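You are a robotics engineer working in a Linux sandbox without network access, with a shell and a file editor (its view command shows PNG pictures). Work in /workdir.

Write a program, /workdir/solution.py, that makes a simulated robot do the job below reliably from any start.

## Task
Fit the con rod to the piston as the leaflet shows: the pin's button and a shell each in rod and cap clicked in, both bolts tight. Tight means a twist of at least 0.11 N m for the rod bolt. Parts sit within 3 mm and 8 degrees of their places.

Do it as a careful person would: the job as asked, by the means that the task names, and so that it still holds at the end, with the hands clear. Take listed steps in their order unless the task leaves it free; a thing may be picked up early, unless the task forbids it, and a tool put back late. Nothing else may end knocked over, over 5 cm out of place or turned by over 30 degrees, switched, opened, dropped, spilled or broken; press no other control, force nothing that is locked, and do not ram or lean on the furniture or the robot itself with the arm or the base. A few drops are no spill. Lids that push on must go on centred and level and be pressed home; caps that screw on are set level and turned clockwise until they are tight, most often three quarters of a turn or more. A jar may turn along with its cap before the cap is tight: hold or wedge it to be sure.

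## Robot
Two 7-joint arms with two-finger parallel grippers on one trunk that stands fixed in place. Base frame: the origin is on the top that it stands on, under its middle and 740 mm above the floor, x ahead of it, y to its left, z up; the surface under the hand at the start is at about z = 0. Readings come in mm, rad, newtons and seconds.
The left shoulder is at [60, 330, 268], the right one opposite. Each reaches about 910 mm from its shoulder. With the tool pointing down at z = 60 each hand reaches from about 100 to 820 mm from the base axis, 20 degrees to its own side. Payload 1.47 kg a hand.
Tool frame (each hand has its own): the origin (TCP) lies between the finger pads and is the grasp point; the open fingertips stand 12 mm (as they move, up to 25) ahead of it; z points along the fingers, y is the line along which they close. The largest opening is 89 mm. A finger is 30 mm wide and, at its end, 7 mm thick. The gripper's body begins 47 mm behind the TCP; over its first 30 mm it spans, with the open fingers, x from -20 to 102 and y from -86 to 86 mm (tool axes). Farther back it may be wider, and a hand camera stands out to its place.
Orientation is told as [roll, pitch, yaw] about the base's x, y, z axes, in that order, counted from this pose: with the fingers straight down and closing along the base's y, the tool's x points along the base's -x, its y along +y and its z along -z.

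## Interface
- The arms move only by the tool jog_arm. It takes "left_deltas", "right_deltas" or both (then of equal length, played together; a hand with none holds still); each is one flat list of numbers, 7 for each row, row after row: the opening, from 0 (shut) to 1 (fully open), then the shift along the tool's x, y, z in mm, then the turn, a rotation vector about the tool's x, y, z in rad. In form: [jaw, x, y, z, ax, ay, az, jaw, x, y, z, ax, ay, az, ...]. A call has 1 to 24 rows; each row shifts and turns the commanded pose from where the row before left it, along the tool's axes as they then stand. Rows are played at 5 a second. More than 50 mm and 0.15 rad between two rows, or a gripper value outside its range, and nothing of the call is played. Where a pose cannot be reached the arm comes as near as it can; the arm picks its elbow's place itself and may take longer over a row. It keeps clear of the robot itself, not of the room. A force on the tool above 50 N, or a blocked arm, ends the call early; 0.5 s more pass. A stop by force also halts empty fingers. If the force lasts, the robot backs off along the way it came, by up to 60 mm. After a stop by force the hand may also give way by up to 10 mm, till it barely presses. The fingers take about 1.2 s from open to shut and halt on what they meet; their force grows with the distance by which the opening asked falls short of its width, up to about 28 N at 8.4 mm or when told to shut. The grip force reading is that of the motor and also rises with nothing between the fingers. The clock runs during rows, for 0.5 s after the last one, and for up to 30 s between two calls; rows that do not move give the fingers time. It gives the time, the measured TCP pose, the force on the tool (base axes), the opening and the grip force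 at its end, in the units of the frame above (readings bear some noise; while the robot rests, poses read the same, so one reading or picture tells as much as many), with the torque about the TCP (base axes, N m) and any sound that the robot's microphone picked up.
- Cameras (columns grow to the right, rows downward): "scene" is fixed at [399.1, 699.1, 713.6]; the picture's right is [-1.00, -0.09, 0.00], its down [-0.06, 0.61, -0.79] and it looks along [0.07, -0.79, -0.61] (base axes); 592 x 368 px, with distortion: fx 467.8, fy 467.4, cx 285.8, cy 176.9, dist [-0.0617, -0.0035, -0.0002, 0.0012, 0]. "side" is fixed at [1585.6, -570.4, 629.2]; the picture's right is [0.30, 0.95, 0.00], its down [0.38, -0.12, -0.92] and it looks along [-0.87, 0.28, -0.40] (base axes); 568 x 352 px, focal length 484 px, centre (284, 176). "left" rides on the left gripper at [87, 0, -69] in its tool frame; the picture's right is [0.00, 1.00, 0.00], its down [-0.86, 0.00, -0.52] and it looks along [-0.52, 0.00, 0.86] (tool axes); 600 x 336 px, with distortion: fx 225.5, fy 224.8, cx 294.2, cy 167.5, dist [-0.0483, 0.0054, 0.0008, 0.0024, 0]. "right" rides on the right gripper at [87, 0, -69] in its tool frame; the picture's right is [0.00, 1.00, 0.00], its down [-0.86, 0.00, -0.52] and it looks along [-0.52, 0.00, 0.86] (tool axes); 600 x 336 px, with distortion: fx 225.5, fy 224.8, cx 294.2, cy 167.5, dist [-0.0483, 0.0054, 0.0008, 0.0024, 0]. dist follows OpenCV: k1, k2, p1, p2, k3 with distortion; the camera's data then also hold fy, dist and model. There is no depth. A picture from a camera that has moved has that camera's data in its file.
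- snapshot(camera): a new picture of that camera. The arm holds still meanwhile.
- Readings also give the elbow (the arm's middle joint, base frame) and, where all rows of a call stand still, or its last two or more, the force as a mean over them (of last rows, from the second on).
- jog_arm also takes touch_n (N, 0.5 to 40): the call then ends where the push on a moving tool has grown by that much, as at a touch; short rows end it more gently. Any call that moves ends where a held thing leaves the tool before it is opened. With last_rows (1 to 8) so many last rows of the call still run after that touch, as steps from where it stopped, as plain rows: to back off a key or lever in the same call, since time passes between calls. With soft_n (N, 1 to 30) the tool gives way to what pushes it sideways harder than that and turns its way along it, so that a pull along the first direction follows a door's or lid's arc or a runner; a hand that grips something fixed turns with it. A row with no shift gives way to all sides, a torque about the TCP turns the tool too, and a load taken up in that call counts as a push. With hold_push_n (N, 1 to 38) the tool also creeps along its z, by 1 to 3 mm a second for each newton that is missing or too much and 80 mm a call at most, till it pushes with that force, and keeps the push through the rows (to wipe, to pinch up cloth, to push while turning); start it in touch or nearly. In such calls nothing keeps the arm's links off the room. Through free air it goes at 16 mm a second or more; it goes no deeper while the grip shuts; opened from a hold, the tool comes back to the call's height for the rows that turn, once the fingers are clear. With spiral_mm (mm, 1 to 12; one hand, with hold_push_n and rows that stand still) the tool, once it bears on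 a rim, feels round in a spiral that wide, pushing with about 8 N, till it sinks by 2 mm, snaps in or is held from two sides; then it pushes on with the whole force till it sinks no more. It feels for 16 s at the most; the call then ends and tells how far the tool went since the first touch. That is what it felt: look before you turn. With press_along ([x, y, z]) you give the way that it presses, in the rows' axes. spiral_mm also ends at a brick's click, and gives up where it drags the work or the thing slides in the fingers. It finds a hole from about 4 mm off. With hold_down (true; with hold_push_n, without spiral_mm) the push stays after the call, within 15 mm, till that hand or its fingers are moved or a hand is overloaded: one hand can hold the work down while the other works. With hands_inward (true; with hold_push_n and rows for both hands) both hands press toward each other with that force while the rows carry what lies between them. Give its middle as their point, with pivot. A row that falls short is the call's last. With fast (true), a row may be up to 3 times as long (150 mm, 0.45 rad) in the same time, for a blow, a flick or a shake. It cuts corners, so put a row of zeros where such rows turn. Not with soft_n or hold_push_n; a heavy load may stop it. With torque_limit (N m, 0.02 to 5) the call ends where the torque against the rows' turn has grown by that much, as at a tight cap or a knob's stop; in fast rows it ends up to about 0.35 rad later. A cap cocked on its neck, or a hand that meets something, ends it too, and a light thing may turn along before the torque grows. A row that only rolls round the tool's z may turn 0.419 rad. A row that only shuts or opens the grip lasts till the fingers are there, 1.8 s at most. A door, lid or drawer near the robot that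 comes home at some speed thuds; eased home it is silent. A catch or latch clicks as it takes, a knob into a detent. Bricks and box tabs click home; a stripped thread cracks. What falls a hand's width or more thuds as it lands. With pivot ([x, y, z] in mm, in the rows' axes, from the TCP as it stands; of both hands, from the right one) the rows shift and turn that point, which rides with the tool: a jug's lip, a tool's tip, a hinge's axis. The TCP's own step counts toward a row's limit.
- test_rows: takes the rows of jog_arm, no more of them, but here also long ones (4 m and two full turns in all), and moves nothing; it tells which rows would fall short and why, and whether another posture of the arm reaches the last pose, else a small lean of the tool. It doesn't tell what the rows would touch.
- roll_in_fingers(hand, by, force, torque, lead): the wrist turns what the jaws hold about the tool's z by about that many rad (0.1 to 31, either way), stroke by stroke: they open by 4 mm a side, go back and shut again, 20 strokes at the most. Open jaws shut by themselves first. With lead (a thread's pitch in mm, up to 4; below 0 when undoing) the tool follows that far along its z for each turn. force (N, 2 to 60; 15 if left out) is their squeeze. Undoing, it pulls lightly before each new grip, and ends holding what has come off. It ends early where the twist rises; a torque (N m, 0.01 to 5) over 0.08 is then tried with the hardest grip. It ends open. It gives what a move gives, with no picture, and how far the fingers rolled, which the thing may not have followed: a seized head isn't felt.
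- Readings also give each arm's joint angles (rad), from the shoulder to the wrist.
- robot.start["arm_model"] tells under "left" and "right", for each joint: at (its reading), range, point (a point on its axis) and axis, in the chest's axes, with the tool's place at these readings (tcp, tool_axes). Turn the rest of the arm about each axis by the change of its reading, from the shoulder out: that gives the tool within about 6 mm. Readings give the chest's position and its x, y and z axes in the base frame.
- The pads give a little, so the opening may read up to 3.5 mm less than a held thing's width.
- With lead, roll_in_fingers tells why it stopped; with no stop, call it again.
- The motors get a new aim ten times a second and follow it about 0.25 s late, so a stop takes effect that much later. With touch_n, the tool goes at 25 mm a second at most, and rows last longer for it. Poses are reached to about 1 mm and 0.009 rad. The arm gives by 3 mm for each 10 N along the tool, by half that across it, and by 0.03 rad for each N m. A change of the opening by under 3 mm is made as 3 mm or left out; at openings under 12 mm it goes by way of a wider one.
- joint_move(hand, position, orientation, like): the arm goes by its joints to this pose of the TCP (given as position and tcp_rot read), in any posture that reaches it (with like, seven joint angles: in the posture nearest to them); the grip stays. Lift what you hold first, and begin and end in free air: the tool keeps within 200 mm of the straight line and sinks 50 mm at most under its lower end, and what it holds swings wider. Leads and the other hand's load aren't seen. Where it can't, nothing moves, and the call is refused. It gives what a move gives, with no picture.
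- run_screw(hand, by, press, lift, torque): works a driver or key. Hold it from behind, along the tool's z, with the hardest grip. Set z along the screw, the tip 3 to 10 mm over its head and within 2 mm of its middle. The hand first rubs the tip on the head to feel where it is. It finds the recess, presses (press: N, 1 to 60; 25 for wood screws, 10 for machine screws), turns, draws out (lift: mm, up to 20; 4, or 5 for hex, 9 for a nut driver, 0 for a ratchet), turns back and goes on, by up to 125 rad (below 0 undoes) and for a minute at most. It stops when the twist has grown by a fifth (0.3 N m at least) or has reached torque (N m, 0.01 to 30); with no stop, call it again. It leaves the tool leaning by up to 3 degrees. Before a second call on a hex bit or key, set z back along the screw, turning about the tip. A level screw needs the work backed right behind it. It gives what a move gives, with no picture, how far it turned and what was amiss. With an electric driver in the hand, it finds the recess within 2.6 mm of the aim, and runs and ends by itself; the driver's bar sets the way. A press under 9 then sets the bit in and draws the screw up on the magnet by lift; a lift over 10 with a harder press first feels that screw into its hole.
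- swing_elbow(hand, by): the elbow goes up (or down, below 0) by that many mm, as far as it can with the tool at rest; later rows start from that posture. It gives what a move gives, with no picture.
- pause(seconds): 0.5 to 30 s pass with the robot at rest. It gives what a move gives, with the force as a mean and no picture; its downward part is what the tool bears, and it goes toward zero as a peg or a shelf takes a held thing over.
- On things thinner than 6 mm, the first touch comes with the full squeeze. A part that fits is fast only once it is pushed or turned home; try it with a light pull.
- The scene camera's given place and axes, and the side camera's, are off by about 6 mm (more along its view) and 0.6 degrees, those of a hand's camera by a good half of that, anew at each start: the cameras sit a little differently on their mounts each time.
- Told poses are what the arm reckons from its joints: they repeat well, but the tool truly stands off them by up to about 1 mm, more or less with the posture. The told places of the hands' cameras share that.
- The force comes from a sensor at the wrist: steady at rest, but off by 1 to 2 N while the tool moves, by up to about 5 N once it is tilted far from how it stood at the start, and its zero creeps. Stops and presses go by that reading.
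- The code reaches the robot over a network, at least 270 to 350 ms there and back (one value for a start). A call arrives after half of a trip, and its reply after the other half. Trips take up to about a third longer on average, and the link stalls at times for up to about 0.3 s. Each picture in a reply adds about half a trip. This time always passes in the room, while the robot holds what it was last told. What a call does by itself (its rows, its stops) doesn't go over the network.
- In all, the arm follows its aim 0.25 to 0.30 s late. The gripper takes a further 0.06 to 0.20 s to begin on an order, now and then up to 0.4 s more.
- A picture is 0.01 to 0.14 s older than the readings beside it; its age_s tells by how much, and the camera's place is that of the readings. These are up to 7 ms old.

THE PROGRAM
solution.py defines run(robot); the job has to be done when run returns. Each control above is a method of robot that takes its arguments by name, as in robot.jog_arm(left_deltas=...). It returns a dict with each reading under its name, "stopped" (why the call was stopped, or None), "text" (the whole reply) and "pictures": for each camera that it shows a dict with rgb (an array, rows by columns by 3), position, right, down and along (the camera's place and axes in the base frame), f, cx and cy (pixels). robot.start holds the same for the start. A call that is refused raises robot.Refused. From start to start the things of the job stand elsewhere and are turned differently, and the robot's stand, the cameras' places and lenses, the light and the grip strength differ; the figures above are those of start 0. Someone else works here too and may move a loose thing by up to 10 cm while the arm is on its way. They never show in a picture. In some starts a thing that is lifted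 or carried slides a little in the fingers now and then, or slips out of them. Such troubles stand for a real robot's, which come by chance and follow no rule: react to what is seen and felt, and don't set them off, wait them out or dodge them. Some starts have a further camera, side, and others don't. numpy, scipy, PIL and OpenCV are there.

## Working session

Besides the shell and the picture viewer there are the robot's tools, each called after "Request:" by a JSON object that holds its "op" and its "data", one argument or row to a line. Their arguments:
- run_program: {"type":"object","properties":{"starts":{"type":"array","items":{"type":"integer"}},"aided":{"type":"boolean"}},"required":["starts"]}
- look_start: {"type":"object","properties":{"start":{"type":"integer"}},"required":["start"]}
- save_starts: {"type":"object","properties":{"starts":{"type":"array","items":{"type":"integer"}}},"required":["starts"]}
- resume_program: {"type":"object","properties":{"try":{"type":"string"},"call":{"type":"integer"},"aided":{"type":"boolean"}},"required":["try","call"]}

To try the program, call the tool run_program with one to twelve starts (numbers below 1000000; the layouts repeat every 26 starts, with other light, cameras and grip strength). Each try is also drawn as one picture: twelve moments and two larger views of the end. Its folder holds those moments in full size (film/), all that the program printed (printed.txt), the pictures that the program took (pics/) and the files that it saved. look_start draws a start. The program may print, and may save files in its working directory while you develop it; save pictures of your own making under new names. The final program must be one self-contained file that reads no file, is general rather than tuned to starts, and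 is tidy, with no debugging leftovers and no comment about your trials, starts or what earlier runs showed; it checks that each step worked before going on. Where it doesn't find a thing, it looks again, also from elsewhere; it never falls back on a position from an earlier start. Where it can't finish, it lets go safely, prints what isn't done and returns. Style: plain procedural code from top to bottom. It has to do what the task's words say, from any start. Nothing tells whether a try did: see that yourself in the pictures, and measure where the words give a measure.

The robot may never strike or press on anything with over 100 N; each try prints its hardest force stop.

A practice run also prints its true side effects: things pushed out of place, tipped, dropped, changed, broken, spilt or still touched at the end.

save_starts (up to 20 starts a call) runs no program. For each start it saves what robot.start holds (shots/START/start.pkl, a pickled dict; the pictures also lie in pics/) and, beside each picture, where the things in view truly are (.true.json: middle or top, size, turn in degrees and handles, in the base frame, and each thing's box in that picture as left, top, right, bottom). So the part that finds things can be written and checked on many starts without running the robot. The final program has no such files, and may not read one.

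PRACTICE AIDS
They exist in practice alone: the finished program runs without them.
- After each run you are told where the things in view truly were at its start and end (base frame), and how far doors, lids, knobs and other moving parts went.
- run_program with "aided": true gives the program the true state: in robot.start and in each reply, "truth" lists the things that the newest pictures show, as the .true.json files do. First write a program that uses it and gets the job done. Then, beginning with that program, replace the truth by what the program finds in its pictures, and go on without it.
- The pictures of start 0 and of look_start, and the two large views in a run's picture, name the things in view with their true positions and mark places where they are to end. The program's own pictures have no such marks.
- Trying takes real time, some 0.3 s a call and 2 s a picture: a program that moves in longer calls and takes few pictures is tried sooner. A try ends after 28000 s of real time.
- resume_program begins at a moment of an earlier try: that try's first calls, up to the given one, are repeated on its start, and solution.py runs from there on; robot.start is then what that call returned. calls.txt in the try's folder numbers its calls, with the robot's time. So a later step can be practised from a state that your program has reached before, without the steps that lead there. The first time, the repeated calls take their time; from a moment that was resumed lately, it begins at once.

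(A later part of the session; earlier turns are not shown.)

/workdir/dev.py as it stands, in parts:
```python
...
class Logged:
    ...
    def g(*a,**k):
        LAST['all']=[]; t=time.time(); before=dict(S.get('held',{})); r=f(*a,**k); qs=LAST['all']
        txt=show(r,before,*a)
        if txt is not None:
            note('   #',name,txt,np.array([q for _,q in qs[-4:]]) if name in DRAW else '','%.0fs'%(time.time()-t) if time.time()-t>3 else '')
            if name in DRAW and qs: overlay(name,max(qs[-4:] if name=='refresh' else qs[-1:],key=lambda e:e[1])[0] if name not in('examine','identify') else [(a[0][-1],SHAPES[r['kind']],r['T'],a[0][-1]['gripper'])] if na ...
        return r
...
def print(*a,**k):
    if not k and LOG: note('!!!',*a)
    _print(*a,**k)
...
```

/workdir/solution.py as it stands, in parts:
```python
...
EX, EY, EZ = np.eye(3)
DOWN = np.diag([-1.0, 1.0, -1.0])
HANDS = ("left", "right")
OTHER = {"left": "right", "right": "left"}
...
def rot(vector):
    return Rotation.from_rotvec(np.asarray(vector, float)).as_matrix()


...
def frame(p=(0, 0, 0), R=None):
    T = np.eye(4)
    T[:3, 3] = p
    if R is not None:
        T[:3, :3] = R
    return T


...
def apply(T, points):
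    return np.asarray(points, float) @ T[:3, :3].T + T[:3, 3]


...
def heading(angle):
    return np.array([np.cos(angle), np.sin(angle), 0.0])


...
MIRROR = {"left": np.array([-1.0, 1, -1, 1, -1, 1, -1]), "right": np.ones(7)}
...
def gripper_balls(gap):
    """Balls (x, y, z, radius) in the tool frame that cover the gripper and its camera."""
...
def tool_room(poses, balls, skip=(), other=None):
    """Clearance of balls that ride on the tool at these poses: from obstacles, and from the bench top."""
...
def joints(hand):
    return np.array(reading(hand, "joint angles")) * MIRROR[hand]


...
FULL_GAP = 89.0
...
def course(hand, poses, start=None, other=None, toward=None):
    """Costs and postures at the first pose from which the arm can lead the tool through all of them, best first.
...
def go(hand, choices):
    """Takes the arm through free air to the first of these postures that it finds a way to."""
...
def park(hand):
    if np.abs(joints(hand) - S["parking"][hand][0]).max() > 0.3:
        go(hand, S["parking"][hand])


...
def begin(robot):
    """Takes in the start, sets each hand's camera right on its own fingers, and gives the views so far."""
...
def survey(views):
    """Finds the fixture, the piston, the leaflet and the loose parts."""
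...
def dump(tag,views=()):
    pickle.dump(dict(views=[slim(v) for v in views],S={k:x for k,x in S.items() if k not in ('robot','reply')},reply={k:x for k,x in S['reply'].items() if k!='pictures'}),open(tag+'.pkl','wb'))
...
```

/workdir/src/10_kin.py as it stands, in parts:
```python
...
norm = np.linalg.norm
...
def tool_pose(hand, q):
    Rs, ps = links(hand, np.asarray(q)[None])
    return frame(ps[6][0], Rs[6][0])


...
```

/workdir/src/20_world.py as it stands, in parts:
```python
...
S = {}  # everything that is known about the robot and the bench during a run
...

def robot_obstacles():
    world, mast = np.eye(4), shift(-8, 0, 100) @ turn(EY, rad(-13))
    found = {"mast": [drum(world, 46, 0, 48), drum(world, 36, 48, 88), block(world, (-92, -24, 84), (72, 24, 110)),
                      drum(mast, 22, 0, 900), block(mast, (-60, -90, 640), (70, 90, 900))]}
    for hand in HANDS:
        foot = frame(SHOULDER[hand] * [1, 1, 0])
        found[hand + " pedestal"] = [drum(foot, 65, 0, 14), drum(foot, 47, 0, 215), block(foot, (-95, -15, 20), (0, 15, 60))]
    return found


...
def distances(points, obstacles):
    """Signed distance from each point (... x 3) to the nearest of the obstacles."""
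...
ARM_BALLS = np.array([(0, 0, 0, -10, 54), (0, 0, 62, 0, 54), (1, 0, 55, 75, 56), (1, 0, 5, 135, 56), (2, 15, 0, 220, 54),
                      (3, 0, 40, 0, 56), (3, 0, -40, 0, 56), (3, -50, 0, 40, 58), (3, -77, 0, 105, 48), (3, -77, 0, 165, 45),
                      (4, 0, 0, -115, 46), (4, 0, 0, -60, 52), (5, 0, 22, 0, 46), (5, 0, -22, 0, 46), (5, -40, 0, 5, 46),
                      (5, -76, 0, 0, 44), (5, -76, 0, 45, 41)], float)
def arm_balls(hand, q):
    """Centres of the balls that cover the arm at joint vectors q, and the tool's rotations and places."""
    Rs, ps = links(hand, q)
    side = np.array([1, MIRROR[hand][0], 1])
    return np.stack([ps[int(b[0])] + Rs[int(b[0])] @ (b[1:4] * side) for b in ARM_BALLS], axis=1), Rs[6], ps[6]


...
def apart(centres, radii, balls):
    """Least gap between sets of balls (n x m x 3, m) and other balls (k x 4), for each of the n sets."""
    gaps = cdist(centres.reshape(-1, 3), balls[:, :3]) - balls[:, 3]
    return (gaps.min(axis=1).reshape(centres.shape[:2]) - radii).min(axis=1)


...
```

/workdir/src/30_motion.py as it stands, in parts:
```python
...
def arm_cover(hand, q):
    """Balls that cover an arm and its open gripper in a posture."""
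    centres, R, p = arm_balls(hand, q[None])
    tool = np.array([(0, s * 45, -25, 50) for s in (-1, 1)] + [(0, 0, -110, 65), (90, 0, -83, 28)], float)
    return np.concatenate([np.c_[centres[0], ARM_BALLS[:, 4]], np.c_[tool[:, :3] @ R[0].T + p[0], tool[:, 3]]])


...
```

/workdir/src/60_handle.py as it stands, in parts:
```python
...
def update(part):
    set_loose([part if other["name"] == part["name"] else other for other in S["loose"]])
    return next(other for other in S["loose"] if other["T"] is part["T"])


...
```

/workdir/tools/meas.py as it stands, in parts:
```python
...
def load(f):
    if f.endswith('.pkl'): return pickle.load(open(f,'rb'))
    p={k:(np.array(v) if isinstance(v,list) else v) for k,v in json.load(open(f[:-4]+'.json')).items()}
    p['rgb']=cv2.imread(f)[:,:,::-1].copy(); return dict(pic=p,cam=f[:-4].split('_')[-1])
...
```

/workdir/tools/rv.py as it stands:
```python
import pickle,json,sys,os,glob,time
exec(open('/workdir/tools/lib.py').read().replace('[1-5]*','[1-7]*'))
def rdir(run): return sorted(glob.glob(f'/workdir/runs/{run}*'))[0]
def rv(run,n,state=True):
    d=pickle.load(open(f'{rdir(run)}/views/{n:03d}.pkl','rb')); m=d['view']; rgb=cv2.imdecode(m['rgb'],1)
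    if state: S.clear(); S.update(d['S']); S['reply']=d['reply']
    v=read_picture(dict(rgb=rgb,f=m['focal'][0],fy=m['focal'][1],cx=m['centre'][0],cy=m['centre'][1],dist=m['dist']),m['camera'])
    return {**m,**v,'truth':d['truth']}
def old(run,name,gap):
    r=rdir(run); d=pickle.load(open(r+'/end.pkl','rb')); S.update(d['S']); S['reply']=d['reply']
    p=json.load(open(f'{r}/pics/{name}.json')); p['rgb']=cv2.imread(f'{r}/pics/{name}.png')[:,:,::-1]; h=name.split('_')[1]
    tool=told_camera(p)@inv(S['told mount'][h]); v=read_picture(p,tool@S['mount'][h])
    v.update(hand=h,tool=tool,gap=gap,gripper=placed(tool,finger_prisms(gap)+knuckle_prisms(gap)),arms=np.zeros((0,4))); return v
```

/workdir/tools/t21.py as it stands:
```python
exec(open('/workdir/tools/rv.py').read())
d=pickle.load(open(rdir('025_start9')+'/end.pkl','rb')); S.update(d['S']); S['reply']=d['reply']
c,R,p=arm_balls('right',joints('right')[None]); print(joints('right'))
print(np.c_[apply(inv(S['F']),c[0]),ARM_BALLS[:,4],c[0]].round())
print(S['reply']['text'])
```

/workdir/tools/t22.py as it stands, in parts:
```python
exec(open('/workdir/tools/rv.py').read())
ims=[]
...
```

```bash
cd /workdir && grep -B2 -A1 -E " joint .*dq (0\.[2-9]|[1-9])" runs/02[3-5]*/log.txt | sed -E 's/stopped right.*so far: [0-9]\]/BLOCK/; s/runs.//; s/log.txt//' | cut -c1-170; cat >> tools/t21.py <<'E'
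print(S['parking']['right'][:12:3]); print([tool_pose('right',q)[:3,3].round() for q in S['parking']['right'][:12:3]])
E
python3 tools/t21.py | tail -5; grep -h REFUSED runs/025*/log.txt | cut -c1-250
```

```text
024_start0/-29 joint r [283.4 -330.2 325.2] f [-0.4 -0.1 0.2] g 88.8  dq 0.01
024_start0/-30 snapshot right
024_start0/:31 joint r [331.1 -329.5 545.2] f [-0.4 -0.1 0.1] g 88.8  dq 1.09
024_start0/-  joint_move REFUSED it found no way there; nothing moved [-1.62 -1.07 1.06 1.51 -0.29 2.07 2.72] [-2.39 -1.63 0.5  1.09 -0.44 2.85 1.65] [ 317. -142. 446.]
024_start0/:32 joint r [258.0 -236.7 561.6] f [-0.2 -0.2 0.1] g 88.8  dq 0.32
024_start0/-  joint_move REFUSED it found no way there; nothing moved [-1.82 -1.11 1.04 1.26 -0.47 2.58 2.51] [-2.39 -1.63 0.5  1.09 -0.44 2.85 1.65] [ 317. -142. 446.]
--
024_start2/-10 snapshot right
024_start2/-11 joint r [378.3 -482.7 525.3] f [0.4 -0.2 0.3] g 14.0  dq 0.02
024_start2/:12 joint r [60.3 -70.4 438.0] f [0.2 -0.3 0.0] g 14.0  dq 0.27
024_start2/-13 joint l [320.4 49.3 386.1] f [0.0 0.0 0.0] g 13.5  dq 0.07
--
024_start2/-===== 7 the cap on the rod call 288 311s
024_start2/-289 joint r [369.0 -157.7 424.3] f [0.0 -0.9 0.7] g 0.0  dq 0.01
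024_start2/:290 joint r [60.3 -69.9 437.5] f [0.7 -0.5 0.9] g 0.0  dq 0.26
024_start2/-291 joint l [493.5 392.7 436.1] f [0.7 -0.4 -0.2] g 88.8  dq 0.01
--
024_start2/-417 jog_a r r: 2 [428.5 -230.5 257.4] f [0.8 -0.4 -0.2] g 27.3  
024_start2/-418 jog_a r r: 5 [429.1 -230.9 307.4] f [1.0 -0.4 0.0] g 27.3  
024_start2/:419 joint r [59.3 -69.6 438.1] f [0.8 0.0 -0.4] g 27.3  dq 0.26
024_start2/-===== end 646s
--
025_start3/-126 joint r [350.9 -36.9 363.2] f [-0.3 -0.1 -0.4] g 0.0  dq 0.07
025_start3/-127 joint r [170.3 -99.5 531.5] f [-0.4 0.1 -0.7] g 0.0  dq 0.08
025_start3/:128 joint r [160.8 -271.4 579.7] f [-0.6 -0.7 0.0] g 0.0  dq 0.81
025_start3/-129 joint r [245.1 -183.8 634.2] f [-0.5 -0.5 -0.4] g 0.0  dq 0.01
--
025_start5/-120 jog_a r r: 8 [460.3 -104.7 159.1] f [0.1 0.0 0.1] g 2.0 stopped in row 8 right hand: the held thing left the tool; the commanded pose is now the measured 
025_start5/-!!! the rod in the piston: the rod has left the fingers; trying again
025_start5/:121 joint r [460.2 -104.6 159.1] f [0.1 0.0 0.2] g 0.0 stopped right hand: the held thing left the tool; the commanded pose is now the measured one dq 1.61
025_start5/-!!! a view is left out: the right arm was stopped on its way stopped right hand: the held thing left the tool; the commanded pose is now the measured one
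--
025_start5/-  joint_move REFUSED it found no way there; nothing moved [ 1.58 -0.45 -0.07 1.97 0.32 1.98 2.56] [ 2.4 -1.14 -0.15 1.94 0.28 1.86 2.21] [ -47. -264. 562.]
025_start5/-139 joint r [-59.3 -162.9 492.3] f [0.1 0.4 0.2] g 88.8  dq 0.12
025_start5/:140 joint r [-47.3 -264.5 562.7] f [-0.4 0.3 0.3] g 88.8  dq 0.70
025_start5/-141 joint r [61.1 -26.8 423.5] f [-0.2 0.2 0.6] g 88.8  dq 0.05
--
025_start5/-144 joint r [269.2 -434.1 586.1] f [0.2 0.2 0.0] g 88.8  dq 0.05
025_start5/-145 joint r [121.2 -537.1 652.1] f [0.3 0.0 0.1] g 88.8  dq 0.11
025_start5/:146 joint r [295.1 -214.3 385.9] f [0.1 0.0 0.7] g 88.8  dq 0.96
025_start5/-147 joint r [304.5 -305.4 399.7] f [-0.1 0.1 0.5] g 88.8  dq 0.07
--
025_start5/-  # review [cap0 53 cop0 38 pin0 25 bol0 25 bol0 25 bri0 25 but2 25 dow0 25 dow0 25] 
025_start5/-234 joint r [445.0 -231.3 504.2] f [0.0 0.3 0.4] g 88.8  dq 0.07
025_start5/:235 joint r [371.5 -141.3 517.9] f [-0.3 0.1 0.5] g 88.8  dq 0.51
025_start5/:236 joint r [297.2 -252.1 579.1] f [-0.4 -0.1 0.4] g 88.8 BLOCK dq 1.50
025_start5/-!!! a view is left out: the right arm was stopped on its way stopped right hand: the arm was blocked forearm on something outside; the commanded pose is now t
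--
025_start5/-  # review [cap0 25 pin0 25 bol0 25 bol0 25 cop0 25 bri0 25 but2 25 dow0 25 dow0 25] 
025_start5/-240 joint r [727.1 -129.8 511.6] f [-0.1 0.4 -0.4] g 88.8 [hardest press of base trunk or arm so far: 73 N stops so far: 1] dq 0.06
025_start5/:241 joint r [463.7 -16.1 757.0] f [-0.1 0.2 0.3] g 88.8 [hardest press of base trunk or arm so far: 73 N stops so far: 1] dq 0.26
025_start5/-242 joint r [229.2 -140.8 890.8] f [-0.2 -0.2 0.4] g 88.8 [hardest press of base trunk or arm so far: 73 N stops so far: 1] dq 0.07
--
025_start5/-261 joint r [-164.9 -199.9 438.4] f [-0.2 0.4 0.3] g 88.8 [hardest press of base trunk or arm so far: 73 N stops so far: 1] dq 0.03
025_start5/-262 joint l [139.2 454.5 509.5] f [-0.1 -0.1 0.0] g 88.8 [hardest press of base trunk or arm so far: 73 N stops so far: 1] dq 0.01
025_start5/:263 joint l [82.3 299.6 543.8] f [-0.1 -0.3 0.2] g 88.8 [hardest press of base trunk or arm so far: 73 N stops so far: 1] dq 0.51
025_start5/-264 joint l [-232.4 140.7 457.6] f [0.1 -0.5 0.1] g 88.8 [hardest press of base trunk or arm so far: 73 N stops so far: 1] dq 0.10
--
025_start5/-  # review [bol0 41 cap0 25 pin0 25 bol0 25 cop0 25 bri0 25 but2 25 dow0 25 dow0 19] 
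025_start5/-267 joint l [-236.6 48.6 339.1] f [0.0 -0.3 0.2] g 88.8 [hardest press of base trunk or arm so far: 73 N stops so far: 1] dq 0.03
025_start5/:268 joint l [-255.4 71.9 515.0] f [-0.2 -0.4 -0.1] g 88.8 [hardest press of base trunk or arm so far: 73 N stops so far: 1] dq 0.43
025_start5/:269 joint l [-298.6 238.9 655.3] f [0.1 -0.3 0.0] g 88.8 [hardest press of base trunk or arm so far: 73 N stops so far: 1] dq 0.75
025_start5/-270 joint l [60.1 340.4 728.4] f [-0.1 -0.6 0.3] g 88.8 [hardest press of base trunk or arm so far: 73 N stops so far: 1] dq 0.04
--
025_start5/-282 joint r [-164.9 -200.0 437.3] f [0.1 0.1 0.3] g 88.8 [hardest press of base trunk or arm so far: 73 N stops so far: 1] dq 0.03
025_start5/-283 joint l [125.8 398.5 570.4] f [-0.2 -0.1 -0.3] g 88.8 [hardest press of base trunk or arm so far: 73 N stops so far: 1] dq 0.01
025_start5/:284 joint l [-43.4 199.5 593.5] f [0.1 -0.3 0.1] g 88.8 [hardest press of base trunk or arm so far: 73 N stops so far: 1] dq 0.80
025_start5/-285 joint l [-88.6 241.8 272.9] f [-0.2 -0.5 -0.3] g 88.8 [hardest press of base trunk or arm so far: 73 N stops so far: 1] dq 0.03
--
025_start5/-!!! stopped: the rod is nowhere to be seen. Not done: the rod in the piston the pin the pins button the first dowel the second dowel the shell in the rod the 
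025_start5/-288 joint l [-242.7 61.5 538.0] f [0.1 0.2 -0.2] g 88.8 [hardest press of base trunk or arm so far: 73 N stops so far: 1] dq 0.02
025_start5/:289 joint l [-142.4 154.0 504.8] f [-0.1 -0.2 0.0] g 88.8 [hardest press of base trunk or arm so far: 73 N stops so far: 1] dq 0.48
025_start5/:290 joint l [-136.9 338.1 726.4] f [0.1 -0.5 0.0] g 88.8 [hardest press of base trunk or arm so far: 73 N stops so far: 1] dq 0.55
025_start5/:291 joint l [-130.0 316.3 554.8] f [0.1 -0.3 0.4] g 88.8 [hardest press of base trunk or arm so far: 73 N stops so far: 1] dq 0.38
025_start5/-292 joint l [-165.6 459.8 438.5] f [0.0 -0.1 -0.1] g 88.8 [hardest press of base trunk or arm so far: 73 N stops so far: 1] dq 0.06
--
025_start9/-316 joint l [485.2 342.1 470.0] f [-0.4 -0.4 0.0] g 39.6  dq 0.01
025_start9/-317 joint l [59.7 588.8 437.8] f [-0.1 0.1 -0.2] g 39.6  dq 0.15
025_start9/:318 joint r [26.5 -195.4 630.1] f [-1.8 0.1 -2.7] g 31.7 BLOCK dq 0.97
025_start9/-!!! the first bolt: the right arm was stopped on its way stopped right hand: the arm was blocked forearm on something outside; the commanded pose is now the m
--
025_start9/-418 joint r [244.8 -76.3 238.7] f [-1.3 0.4 -1.6] g 0.0 [stops so far: 1] dq 0.05
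025_start9/-419 joint r [52.1 -74.2 327.4] f [-0.9 0.6 -0.2] g 0.0 [stops so far: 1] dq 0.11
025_start9/:420 joint r [183.8 -295.3 472.1] f [-1.7 -1.3 -3.5] g 0.0 BLOCK dq 2.74
025_start9/-Traceback most recent call last:
[[ 2.   -0.7   0.32  1.98  0.22  1.83  2.83]
 [ 0.39  0.78  2.69  1.97 -0.33  1.89 -2.67]
 [ 0.24  0.74  2.75  1.98 -0.27  1.86 -2.75]
 [ 0.52  0.83  2.65  1.96 -0.38  1.92 -2.58]]
[array([-165., -200.,  438.]), array([-165., -200.,  438.]), array([-165., -200.,  438.]), array([-165., -200.,  438.])]
  joint_move REFUSED it found no way there; nothing moved [ 1.35 -0.39 -0.02 2.34 2.21 -0.53 -1.42] [ 1.84 -0.75 -1.06 2.72 0.93 0.22 -1.01] [315. 25. 225.]
  joint_move REFUSED it found no way there; nothing moved [ 1.58 -0.45 -0.07 1.97 0.32 1.98 2.56] [ 2.4 -1.14 -0.15 1.94 0.28 1.86 2.21] [ -47. -264. 562.]
  joint_move REFUSED it found no way there; nothing moved [ 1.44 -0.65 -0.53 1.08 0.66 1.92 2.79] [ 1.99 -1.11 -0.7  1.03 0.95 1.98 2.95] [ 194. -455. 808.]
  joint_move REFUSED it found no way there; nothing moved [ 1.72 -0.87 -0.63 1.05 0.81 1.96 2.88] [ 1.99 -1.11 -0.7  1.03 0.95 1.98 2.95] [ 194. -455. 808.]
  joint_move REFUSED it found no way there; nothing moved [ 1.34 -0.48 -0.24 0.89 -0.02 1.45 1.96] [ 1.85 -0.92 -0.23 0.81 -0.03 1.67 2.35] [ 190. -377. 887.]
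  joint_move REFUSED it found no way there; nothing moved [-0.4  0.73 1.59 2.28 -0.41 1.73 -2.57] [ 0.1  0.27 0.77 1.75 -0.45 1.59 -1.4 ] [427. -66. 240.]
```

```bash
cd /workdir && cat > exp_jm.py <<'E'

import pickle,time
REC=[]
_call=call
def call(name,**k):
    if name!='joint_move': return _call(name,**k)
    h=k['hand']; a=joints(h); t=S['reply']['clock']; b=np.array(k['like'])*MIRROR[h]; o=joints(OTHER[h])
    _call('pause',seconds=0.5) if False else None
    try: r=_call(name,**k)
    except S['robot'].Refused as e: REC.append(dict(h=h,a=a,b=b,o=o,c=None,why=str(e))); raise
    REC.append(dict(h=h,a=a,b=b,o=o,c=joints(h),why=r['stopped'],t=r['clock']-t,text=r['text'][-200:])); return r
def run(robot):
    survey(begin(robot)); t0=time.time(); rng=np.random.default_rng(int(abs(S['F'][0,3])))
    S['unknown height']=120.0
    while time.time()-t0<420:
        hand=HANDS[int(rng.integers(2))]
        try:
            park(OTHER[hand])
            for _ in range(12):
                p=apply(S['F'],(rng.uniform(-400,450),rng.uniform(-230,250),rng.uniform(200,420)))
                T=frame(p,rot(heading(rng.uniform(0,6.3))*rng.uniform(0,1.1))@rot(EZ*rng.uniform(0,6.3))@DOWN)
                if min(np.min(tool_room([T],gripper_balls(FULL_GAP)))-40,tool_room([T],gripper_balls(FULL_GAP))[1][0]-130)<0: continue
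                c,q=course(hand,[T])
                if len(q) and c[0]<4: go(hand,q)
        except Trouble as e: print(e)
    pickle.dump(dict(rec=REC,S={k:x for k,x in S.items() if k not in ('robot','reply')}),open('rec.pkl','wb')); print(len(REC))
E
cat src/[1-7]*.py exp_jm.py > solution.py
```

```text
(no output)
```

Request:
{"op": "run_program", "data": {
  "starts": [9,15,21],
  "aided": true
}}

```text
start 9: the program ran to its end; ended at 1269 s after 587 calls; force stops 0; side effects: none; picture: runs/026_start9/film.png
truly, at the start (base frame, mm): con rod middle [672.0, -319.0, 12.0], turned 29.0 degrees; gudgeon pin middle [382.0, -71.0, 26.0], turned 135.0 degrees; rod cap middle [383.0, -429.0, 17.0], turned 104.0 degrees; ring dowel middle [363.0, -163.0, 8.0], turned 103.0 degrees; ring dowel middle [295.0, -55.0, 8.0], turned 149.0 degrees; pin button middle [172.0, -125.0, 10.0], turned -10.0 degrees; copper bearing shell middle [754.0, -432.0, 13.0], turned -180.0 degrees; bright bearing shell middle [516.0, -388.0, 13.0], turned 73.0 degrees; rod bolt middle [451.0, -35.0, 6.0], turned 43.0 degrees; rod bolt middle [320.0, -302.0, 6.0], turned -124.0 degrees; leaflet middle [352.0, -691.0, 133.0], turned 136.0 degrees; slipper piston middle [453.0, -255.0, 45.0], turned 135.0 degrees
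truly, at the end (base frame, mm): con rod middle [672.0, -319.0, 12.0], turned 29.0 degrees; gudgeon pin middle [382.0, -71.0, 26.0], turned 135.0 degrees; rod cap middle [383.0, -429.0, 17.0], turned 104.0 degrees; ring dowel middle [363.0, -163.0, 8.0], turned 103.0 degrees; ring dowel middle [295.0, -55.0, 8.0], turned 149.0 degrees; pin button middle [172.0, -125.0, 10.0], turned -10.0 degrees; copper bearing shell middle [754.0, -432.0, 13.0], turned -180.0 degrees; bright bearing shell middle [516.0, -388.0, 13.0], turned 73.0 degrees; rod bolt middle [451.0, -35.0, 6.0], turned 43.0 degrees; rod bolt middle [320.0, -302.0, 6.0], turned -124.0 degrees; slipper piston middle [453.0, -255.0, 45.0], turned 135.0 degrees; parts carton middle [-156.0, -240.0, 35.0], turned 132.0 degrees; parts carton middle [-304.0, -78.0, 35.0], turned 140.0 degrees
the right arm was stopped on its way (stopped (right hand): the arm was blocked (forearm on something outside); the commanded pose is now the measured one)
the right arm found no way
569

start 15: the program ran to its end; ended at 1295 s after 608 calls; force stops 0; side effects: none; picture: runs/026_start15/film.png
truly, at the start (base frame, mm): con rod middle [70.0, 151.0, 12.0], turned 151.0 degrees; gudgeon pin middle [80.0, -179.0, 26.0], turned -90.0 degrees; rod cap middle [265.0, -110.0, 17.0], turned 63.0 degrees; ring dowel middle [115.0, -128.0, 8.0], turned -86.0 degrees; ring dowel middle [160.0, -161.0, 8.0], turned 74.0 degrees; pin button middle [153.0, -272.0, 10.0], turned -86.0 degrees; copper bearing shell middle [274.0, 68.0, 13.0], turned -160.0 degrees; bright bearing shell middle [285.0, 372.0, 13.0], turned 178.0 degrees; rod bolt middle [304.0, -24.0, 6.0], turned 95.0 degrees;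 rod bolt middle [42.0, -113.0, 6.0], turned 147.0 degrees; leaflet middle [456.0, 341.0, 133.0], turned -85.0 degrees; slipper piston middle [160.0, 0.0, 45.0], turned -90.0 degrees
truly, at the end (base frame, mm): con rod middle [70.0, 151.0, 12.0], turned 151.0 degrees; gudgeon pin middle [80.0, -179.0, 26.0], turned -90.0 degrees; rod cap middle [265.0, -110.0, 17.0], turned 63.0 degrees; ring dowel middle [115.0, -128.0, 8.0], turned -86.0 degrees; ring dowel middle [160.0, -161.0, 8.0], turned 74.0 degrees; pin button middle [153.0, -272.0, 10.0], turned -86.0 degrees; copper bearing shell middle [274.0, 68.0, 13.0], turned -160.0 degrees; bright bearing shell middle [285.0, 372.0, 13.0], turned 178.0 degrees; rod bolt middle [304.0, -24.0, 6.0], turned 95.0 degrees; rod bolt middle [42.0, -113.0, 6.0], turned 147.0 degrees; slipper piston middle [160.0, 0.0, 45.0], turned -90.0 degrees; leaflet middle [456.0, 341.0, 133.0], turned -85.0 degrees
the right arm found no way
the right arm found no way
the left arm found no way
the left arm found no way
the right arm found no way
590

start 21: the program ran to its end; ended at 1279 s after 621 calls; force stops 0; side effects: none; picture: runs/026_start21/film.png
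truly, at the start (base frame, mm): con rod middle [40.0, 494.0, 12.0], turned -157.0 degrees; gudgeon pin middle [130.0, 71.0, 26.0], turned -90.0 degrees; rod cap middle [324.0, 370.0, 17.0], turned 56.0 degrees; ring dowel middle [342.0, 216.0, 8.0], turned 91.0 degrees; pin button middle [468.0, 114.0, 10.0], turned 16.0 degrees; copper bearing shell middle [242.0, 458.0, 13.0], turned 12.0 degrees; bright bearing shell middle [115.0, 764.0, 13.0], turned -116.0 degrees; rod bolt middle [16.0, 234.0, 6.0], turned -160.0 degrees; rod bolt middle [267.0, 122.0, 6.0], turned 131.0 degrees; slipper piston middle [210.0, 250.0, 45.0], turned -90.0 degrees
truly, at the end (base frame, mm): con rod middle [40.0, 494.0, 12.0], turned -157.0 degrees; gudgeon pin middle [130.0, 71.0, 26.0], turned -90.0 degrees; rod cap middle [324.0, 370.0, 17.0], turned 56.0 degrees; ring dowel middle [75.0, -47.0, 8.0], turned -147.0 degrees; ring dowel middle [342.0, 216.0, 8.0], turned 91.0 degrees; pin button middle [468.0, 114.0, 10.0], turned 16.0 degrees; copper bearing shell middle [242.0, 458.0, 13.0], turned 12.0 degrees; bright bearing shell middle [115.0, 764.0, 13.0], turned -116.0 degrees; rod bolt middle [16.0, 234.0, 6.0], turned -160.0 degrees; rod bolt middle [267.0, 122.0, 6.0], turned 131.0 degrees
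the left arm found no way
the left arm found no way
the left arm found no way
the right arm found no way
the right arm found no way
the left arm found no way
the left arm found no way
603
```

```bash
cd /workdir && cat > tools/t23.py <<'E'
exec(open('/workdir/tools/rv.py').read())
rows=[]
for f in sorted(glob.glob('runs/%s*/rec.pkl'%sys.argv[1])):
    d=pickle.load(open(f,'rb')); S.update(d['S']); bad=0; seen=set()
    for r in d['rec']:
        h,a,b,c=r['h'],r['a'],r['b'],r['c']; step=np.abs(b-a).max()
        cb,R,p=arm_balls(h,b[None]); 
        path=a+np.linspace(0,1,15)[:,None]*(b-a); cp,Rp,pp=arm_balls(h,path)
        gb=gripper_balls(89); gp=pp[:,None]+gb[:,:3]@np.swapaxes(Rp,1,2)
        m=(distances(cp[:,2:],S['obstacles']['mast'])-ARM_BALLS[2:,4]).min(1); g=(distances(gp,S['obstacles']['mast'])-gb[:,3]).min(1)
        ob=arm_cover(OTHER[h],r['o']); oo=apart(cp,ARM_BALLS[:,4],ob)
        dev=None if c is None else norm(arm_balls(h,c[None])[0][0]-cb[0],axis=1).max()
        rows.append((step,np.nan if dev is None else dev,r.get('t',np.nan)))
        slow=c is not None and r['t']>1.6+1.25*step
        if c is None or dev>45 or r['why'] or slow:
            key=(h,*b.round(1))
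            if key in seen: continue
            seen.add(key); bad+=1
            if bad<28: print(f[9:16],h[0],'REF ' if c is None else 'dev%3d t%.1f'%(dev,r['t']),'BLOCK' if c is not None and r['why'] else '','step %.1f'%step,b.round(1),'mast %d/%d g %d/%d o %d'%(m[-1],m.min(),g[-1],g.min(),oo.min()),'' if c is None else (c-b).round(1))
    print(f,len(d['rec']),bad)
rows=np.array(rows); ok=~np.isnan(rows[:,1]); print(np.percentile(rows[ok,1],[25,50,75,90,97,99]))
for lo in np.arange(0,2,.25):
    k=ok&(rows[:,0]>=lo)&(rows[:,0]<lo+.25); print(lo,k.sum(),np.percentile(rows[k,2],[5,50,95,100]).round(1),np.percentile(rows[k,1],[50,95]).round())
E
python3 tools/t23.py 026 | sed -E 's/ +/ /g; s/\[ /[/g'
```

```text
start15 r dev 2 t4.5 step 0.6 [0.5 -0.9 -0.5 2.1 -0.4 1.8 -2.3] mast 142/142 g 159/159 o 233 [-0. 0. 0. 0. 0. -0. -0.]
start15 l dev 3 t2.6 step 0.6 [-1.5 -0.7 -0.1 1.6 -0. 1.9 1.9] mast 87/87 g 67/67 o 421 [0. 0. -0. -0. -0. -0. 0.]
start15 l REF step 0.6 [-2.1 -1. -0.5 1.2 -0.1 2.3 1.4] mast 142/86 g 159/41 o 461 
start15 l dev 10 t3.1 step 1.1 [-2.5 -0.6 -0.4 2.1 -0.2 1.8 0.3] mast 142/142 g 159/159 o 488 [0.1 -0. -0. -0. -0. 0. 0. ]
start15 l dev409 t5.3 step 0.5 [-2.7 -1. -0.4 1.6 -0.7 1.7 0.5] mast 142/142 g 159/159 o 488 [2.4 0.2 0.8 -0.1 2.5 0.9 -1.3]
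start15 l dev 3 t2.6 step 0.7 [-1.4 -0.3 0.8 1.5 0.1 2.1 2.5] mast 142/142 g 159/159 o 472 [0. 0. -0. -0. -0. 0. 0.]
start15 l dev 2 t3.3 step 0.7 [-0.4 -0.3 0.5 1.6 0.1 2. 2.4] mast 142/142 g 159/159 o 410 [-0. -0. -0. -0. 0. -0. -0.]
start15 r dev 6 t2.9 step 0.7 [-0.2 -0.9 0.2 2. 0.2 2.1 -2.5] mast 142/142 g 159/159 o 412 [-0. -0. 0. 0. 0. 0. -0.]
start15 r dev 18 t2.4 step 0.3 [0.1 -0.7 0.8 2. 0.6 2.1 -2.2] mast 112/112 g 44/44 o 267 [0.1 0. -0. 0. -0. -0. 0. ]
start15 r dev124 t2.7 step 0.6 [-0.3 -1.4 0.3 2. -0.6 2.2 -2.3] mast 72/72 g 159/159 o 375 [0.5 0.2 0.1 -0.1 -0.1 0.3 0.4]
start15 r dev 11 t2.9 step 0.9 [2. -0.9 -0.4 1.9 -0.1 2. -1.5] mast 142/74 g 159/100 o 425 [-0. 0. 0. -0. 0. -0. -0.]
start15 r dev 4 t28.0 step 1.1 [2. -0.9 -1.1 1.9 0.3 1.3 -1.3] mast 142/142 g 159/159 o 488 [-0. 0. -0. 0. 0. 0. -0.]
start15 r dev 60 t2.3 step 1.2 [2.1 -0.9 -0.9 2.1 1. 0.5 -0.1] mast 142/142 g 159/159 o 455 [-0.2 0.2 0. -0. 0.2 0.2 -0.1]
start15 l dev 2 t3.2 step 1.1 [0.2 -0.9 0.4 2.1 0.2 1.9 1.2] mast 142/142 g 159/159 o 416 [-0. -0. 0. 0. -0. 0. -0.]
start15 l dev 8 t3.2 step 1.1 [-0.3 -1.1 -0.8 2.5 2.6 -0.5 -1.1] mast 68/52 g 73/64 o 251 [0. -0. 0. 0. -0.1 -0. 0.1]
start15 l dev 39 t3.0 step 0.8 [0. -1.1 0.6 1.9 0.6 2.1 2.2] mast 142/142 g 159/159 o 425 [0.1 0.1 -0. 0. -0.1 -0.1 0.1]
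start15 r dev 3 t2.9 step 0.8 [-0.1 -0.5 -0.3 2.4 0.3 1.9 -2.3] mast 142/142 g 159/159 o 417 [0. -0. -0. 0. -0. -0. 0.]
start15 r dev 9 t3.7 step 1.6 [0.7 -0.8 -0.4 2.2 2.7 -1.3 -2.3] mast 142/142 g 159/79 o 348 [0. -0. -0. 0. -0. -0. 0.]
start15 r dev 1 t3.9 step 1.8 [-1.6 -1. -0.4 2.5 -0.1 2. 1.3] mast 71/56 g 159/159 o 285 [-0. 0. 0. -0. 0. -0. -0.]
start15 r dev 5 t2.7 step 0.7 [-0.3 -0.6 1.3 1.9 0.8 1.3 1.7] mast 90/90 g 159/159 o 224 [0. 0. -0. 0. -0. -0. 0.]
start15 r dev 4 t4.0 step 1.9 [-0.4 -0.6 0.8 2.2 0.3 1.4 -0.1] mast 132/94 g 159/159 o 225 [-0. -0. 0. -0. 0. 0. -0.]
start15 r dev 6 t2.8 step 0.8 [1.2 -0.6 -0. 2.1 -0.4 1.4 -0.2] mast 142/142 g 159/159 o 379 [-0. -0. 0. -0. 0. -0. -0.]
start15 r dev 7 t2.9 step 0.9 [-0.4 0.1 0.7 2. -2.5 -1.4 1.9] mast 142/137 g 159/49 o 318 [0.1 -0. -0.1 0. 0. -0. -0. ]
start15 r dev 13 t3.7 step 1.4 [0.2 -0.1 0.2 2.1 -1.4 -0.2 0.4] mast 142/142 g 159/159 o 424 [-0.2 0. 0.2 -0. -0.1 -0. 0.1]
start15 r dev 2 t2.7 step 0.7 [0.1 -0.4 0.1 1.9 -0.2 2. -2. ] mast 142/142 g 159/159 o 302 [-0. 0. 0. 0. 0. -0. -0.]
start15 r dev 18 t2.7 step 0.7 [-0. -1.1 -0.6 1.9 -0.6 2.1 -2.2] mast 142/142 g 159/159 o 425 [-0.1 0. 0. 0. 0. -0. -0.1]
start15 l dev421 t5.3 step 1.0 [-1.8 -1.4 0.7 1.9 0.4 -1. 0.8] mast 142/142 g 159/159 o 490 [2.4 1. -0.6 0.1 2.6 2.2 1.3]
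runs/026_start15/rec.pkl 590 124
start21 r dev 2 t3.6 step 0.6 [0.4 -0.5 -0.2 1.7 -0.3 1.8 -2.2] mast 142/142 g 159/159 o 261 [0. -0. -0. -0. 0. 0. -0.]
start21 l dev 1 t3.3 step 1.3 [0.2 0.5 0.3 1. 0.2 2.2 -2.5] mast 142/142 g 159/159 o 398 [-0. 0. 0. -0. -0. 0. 0.]
start21 l dev 1 t3.4 step 1.4 [-0.9 -0.9 1. 1.6 0.5 2.2 2.3] mast 142/142 g 159/159 o 445 [0. 0. -0. 0. -0. -0. 0.]
start21 r dev 2 t2.5 step 0.5 [-0. -0.8 -0. 2.1 0. 2. -2.5] mast 142/142 g 159/159 o 373 [0. -0. -0. -0. -0. 0. 0.]
start21 r dev 1 t26.2 step 0.8 [0.1 -0.3 -0.1 1.5 -0.2 2.1 -2.4] mast 142/142 g 159/159 o 402 [0. 0. -0. -0. 0. 0. 0.]
start21 l dev 1 t2.9 step 0.8 [0. 0.3 -0.4 1.5 0.6 1.6 2.2] mast 142/142 g 159/159 o 185 [-0. 0. 0. -0. 0. 0. 0.]
start21 l dev 1 t2.8 step 0.8 [0.1 0.6 0.2 0.7 0.8 2.4 2.5] mast 142/142 g 159/159 o 428 [0. -0. -0. 0. 0. 0. -0.]
start21 l dev 2 t2.4 step 0.5 [-0.4 0.4 -0. 1.2 0.4 1.9 1.7] mast 142/142 g 159/159 o 428 [0. -0. -0. 0. 0. -0. -0.]
start21 l dev 0 t4.0 step 1.9 [-0.8 -0.1 -0.3 1.5 -0.1 1.8 -0.6] mast 142/142 g 159/159 o 361 [0. -0. -0. 0. -0. -0. 0.]
start21 l dev 3 t3.0 step 1.0 [-0.9 -0.3 0.4 1.7 0.4 2.3 1.6] mast 142/142 g 159/159 o 423 [0. 0. -0. 0. -0. -0. 0.]
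start21 l dev 2 t2.6 step 0.6 [-1.3 0.1 0.5 1.3 0.3 2.4 1.8] mast 142/71 g 159/110 o 119 [0. -0. -0. -0. -0. 0. -0.]
start21 l dev 2 t2.6 step 0.6 [-0.7 -0.3 0.6 1.5 0.4 2.3 2. ] mast 142/142 g 159/159 o 439 [0. 0. -0. 0. -0. -0. 0.]
start21 l dev 1 t3.2 step 1.2 [0.6 -1.1 0.6 1.9 0.6 2.1 2.2] mast 142/142 g 159/159 o 391 [0. 0. 0. 0. -0. -0. 0.]
start21 r dev 6 t3.0 step 0.9 [0.2 -1. 0. 2.1 -0.1 2. -1.4] mast 142/142 g 159/159 o 390 [0. 0. -0. -0. -0. 0. 0.]
start21 r dev 13 t3.1 step 1.1 [-0.6 0.8 2.2 2. 0. 1.7 -2. ] mast 142/142 g 66/66 o 213 [0. 0. -0. -0. -0. 0. 0.]
start21 l dev 0 t3.9 step 1.8 [0.5 -0.1 -0.5 1.8 0.3 2.1 -0.7] mast 142/142 g 159/159 o 374 [0. -0. 0. 0. -0. -0. 0.]
start21 l REF step 1.0 [-2.2 -1.4 -0.2 3. -2.8 -0.8 2.3] mast 142/142 g 104/62 o 322 
start21 l REF step 0.1 [-2.3 -1.4 -0.2 3. -2.7 -0.8 2.2] mast 142/142 g 104/88 o 455 
start21 l REF step 0.1 [-2.2 -1.4 -0.2 3. -2.7 -0.8 2.2] mast 142/142 g 95/88 o 455 
start21 l REF step 0.4 [-2.5 -1.3 -0.2 3. -2.6 -0.9 1.9] mast 142/142 g 104/88 o 455 
start21 l REF step 0.2 [-2.3 -1.3 -0.2 3. -2.7 -0.8 2.1] mast 142/142 g 97/88 o 455 
start21 l REF step 0.1 [-2.2 -1.3 -0.2 3. -2.7 -0.8 2.1] mast 142/142 g 93/88 o 455 
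start21 l REF step 0.3 [-2.1 -1.4 -0.1 3. -2.9 -0.8 2.5] mast 142/142 g 104/88 o 455 
start21 l REF step 0.1 [-2.1 -1.4 -0.2 3. -2.8 -0.8 2.4] mast 142/142 g 96/88 o 455 
start21 l dev 12 t4.0 step 0.1 [-2.1 -1.4 -0.2 3. -2.8 -0.8 2.3] mast 142/142 g 92/88 o 455 [-0. 0. -0. 0. 0. -0. -0.1]
start21 l dev 5 t2.8 step 0.8 [-0.1 -1.1 0.4 2.2 -0.3 1.4 2.2] mast 142/142 g 159/159 o 426 [-0. -0. 0. 0. 0. -0. -0.]
start21 r dev 2 t3.3 step 1.2 [0.4 -0.4 -0.2 1.8 -0.5 1.3 -1.1] mast 142/142 g 159/159 o 373 [-0. 0. 0. 0. 0. -0. -0.]
runs/026_start21/rec.pkl 603 139
start9/ r dev 1 t3.6 step 0.7 [-0.3 -0.4 0.4 1.9 0.4 2. 2.7] mast 142/142 g 159/159 o 113 [0. -0. -0. 0. -0. -0. 0.]
start9/ r dev 88 t3.0 step 1.6 [3. -0.7 -0.9 1.2 -1.1 1.6 1.2] mast 142/54 g 159/37 o 427 [-0.4 0.3 -0.2 0. 0.5 -0.3 -0.2]
start9/ r dev 9 t25.9 step 1.0 [1.6 -0.6 -0.7 2. -0.1 1.8 -1.6] mast 142/142 g 159/133 o 330 [-0. 0. 0. -0. 0. -0. -0.]
start9/ r dev255 t4.2 BLOCK step 0.9 [-0.5 -0.9 -0. 2. 0.8 2.3 -1.6] mast 142/142 g 159/159 o 392 [1.1 0.2 -0.7 0.2 -2.4 -2.3 3. ]
start9/ r dev 59 t2.2 step 0.9 [-0.7 -1. 0.6 2.4 -2. -0. 0.6] mast 45/45 g 159/159 o 307 [0.2 0.1 -0.1 0.1 0.1 0.2 -0.2]
start9/ r REF step 1.0 [-0.3 -0.4 -0.8 3.1 1.3 2. 1.3] mast 142/142 g 159/159 o 425 
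start9/ r REF step 1.3 [-0.7 -1.5 -0.4 2.6 0.8 2.2 2.5] mast 61/61 g 159/159 o 304 
start9/ r REF step 0.4 [-1.2 -1.1 -0.2 2.5 0.7 2.8 1.5] mast 47/7 g 159/159 o 244 
start9/ r dev 4 t2.2 step 0.2 [-1.3 -1.2 -0.2 2.5 0.7 2.7 1.8] mast 25/7 g 159/159 o 244 [-0. 0. 0. -0. -0. 0. -0.]
start9/ r dev 1 t3.4 step 0.8 [-1.6 -0.8 -0.1 1.8 0.3 2.3 2.5] mast 105/35 g 159/159 o 274 [-0. 0. 0. -0. 0. 0. -0.]
start9/ r dev 5 t2.6 step 0.8 [-1.2 -0.3 0.6 1.7 0.8 2.4 2.2] mast 142/142 g 159/159 o 345 [0.1 0. -0. 0. -0. -0. 0. ]
start9/ r dev 1 t2.6 step 0.8 [-0.8 0.2 1.4 1.7 1.2 2.5 1.9] mast 142/142 g 159/159 o 449 [0. -0. -0. 0. 0. 0. -0.]
start9/ r dev 12 t2.6 step 0.7 [-0.1 1.1 2.9 1.5 2.2 2.7 1.3] mast 142/142 g 159/159 o 424 [0.1 0. 0. -0. -0.1 -0. -0. ]
start9/ r dev 6 t2.9 step 1.0 [1. 1. 2.9 1.8 1.7 2.3 1.8] mast 114/113 g 159/159 o 319 [0. 0. 0. -0. -0. -0. 0.]
start9/ r dev 58 t1.2 step 0.2 [2.3 1.6 2.7 2.7 0.7 2.2 2.4] mast 50/35 g 159/159 o 282 [-0.2 -0.1 0. -0. 0. 0.1 -0.1]
start9/ r REF step 1.0 [2.3 0.5 3. 2.8 0.8 2.8 1.9] mast 142/4 g 159/159 o 247 
start9/ r REF step 0.3 [2.3 0.8 2.9 2.8 0.8 2.6 2. ] mast 142/142 g 159/159 o 350 
start9/ r REF step 0.1 [2.3 0.6 2.9 2.8 0.8 2.7 2. ] mast 142/142 g 159/159 o 399 
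start9/ r REF step 0.1 [2.3 0.7 2.9 2.8 0.8 2.7 2. ] mast 142/142 g 159/159 o 399 
start9/ r dev 62 t5.2 step 1.5 [1.7 1.1 2.9 2.6 2.3 2.7 1.6] mast 43/43 g 159/159 o 290 [-0.2 -0. 0.2 0. 0.4 0.1 0.3]
start9/ l dev 1 t2.9 step 1.0 [-0.8 0. 0.3 1.8 1. 1. -0.7] mast 142/142 g 159/159 o 248 [-0. -0. 0. -0. -0. -0. -0.]
start9/ r dev285 t3.4 step 1.3 [2.3 -1.8 -0.4 2.5 -0.4 1.7 1.6] mast 142/142 g 159/103 o 414 [-0.9 0.5 0. 0. 0.5 -0.1 -0.8]
start9/ l dev 1 t3.1 step 1.2 [-0.5 -0.3 0.4 1.6 0.2 1.7 1.2] mast 142/142 g 159/159 o 341 [0. 0. -0. 0. -0. -0. 0.]
start9/ l dev 6 t3.1 step 1.2 [-1.3 0.4 0.2 1.5 -1.2 0.3 -0.5] mast 142/142 g 159/159 o 206 [0.1 -0. -0.1 0. 0. -0. -0. ]
start9/ l dev 27 t2.2 step 0.5 [-2.5 -0.7 0.8 2.2 0.5 1.5 -1.2] mast 129/129 g 82/82 o 196 [0.1 0.1 -0.1 0. -0.1 -0. 0.1]
start9/ l dev 15 t3.8 step 1.7 [-1.2 -0.9 0.6 2.1 0.5 1.8 0.5] mast 142/130 g 159/83 o 197 [0.1 0. -0. 0. -0. -0. 0. ]
start9/ r dev 25 t2.5 step 0.5 [2.2 -0.9 0. 1.5 -0.1 1.8 2.4] mast 142/70 g 95/78 o 412 [-0.1 -0. -0. 0. 0.1 -0. -0.1]
runs/026_start9/rec.pkl 569 75
[2.22 4.65 10.26 19.74 39.75 178.88]
0.0 117 [1.2 1.5 2.6 4.4] [5. 23.]
0.25 111 [1.3 1.6 2.5 3.4] [4. 35.]
0.5 215 [1.6 1.9 2.8 5.3] [5. 40.]
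0.75 280 [1.9 2.1 3. 26.2] [4. 26.]
1.0 413 [2.2 2.4 3.1 28. ] [5. 25.]
1.25 232 [2.4 2.6 3.4 5.2] [5. 28.]
1.5 96 [2.7 2.9 3.7 5.4] [6. 32.]
1.75 101 [3. 3.2 3.9 6. ] [5. 28.]
```

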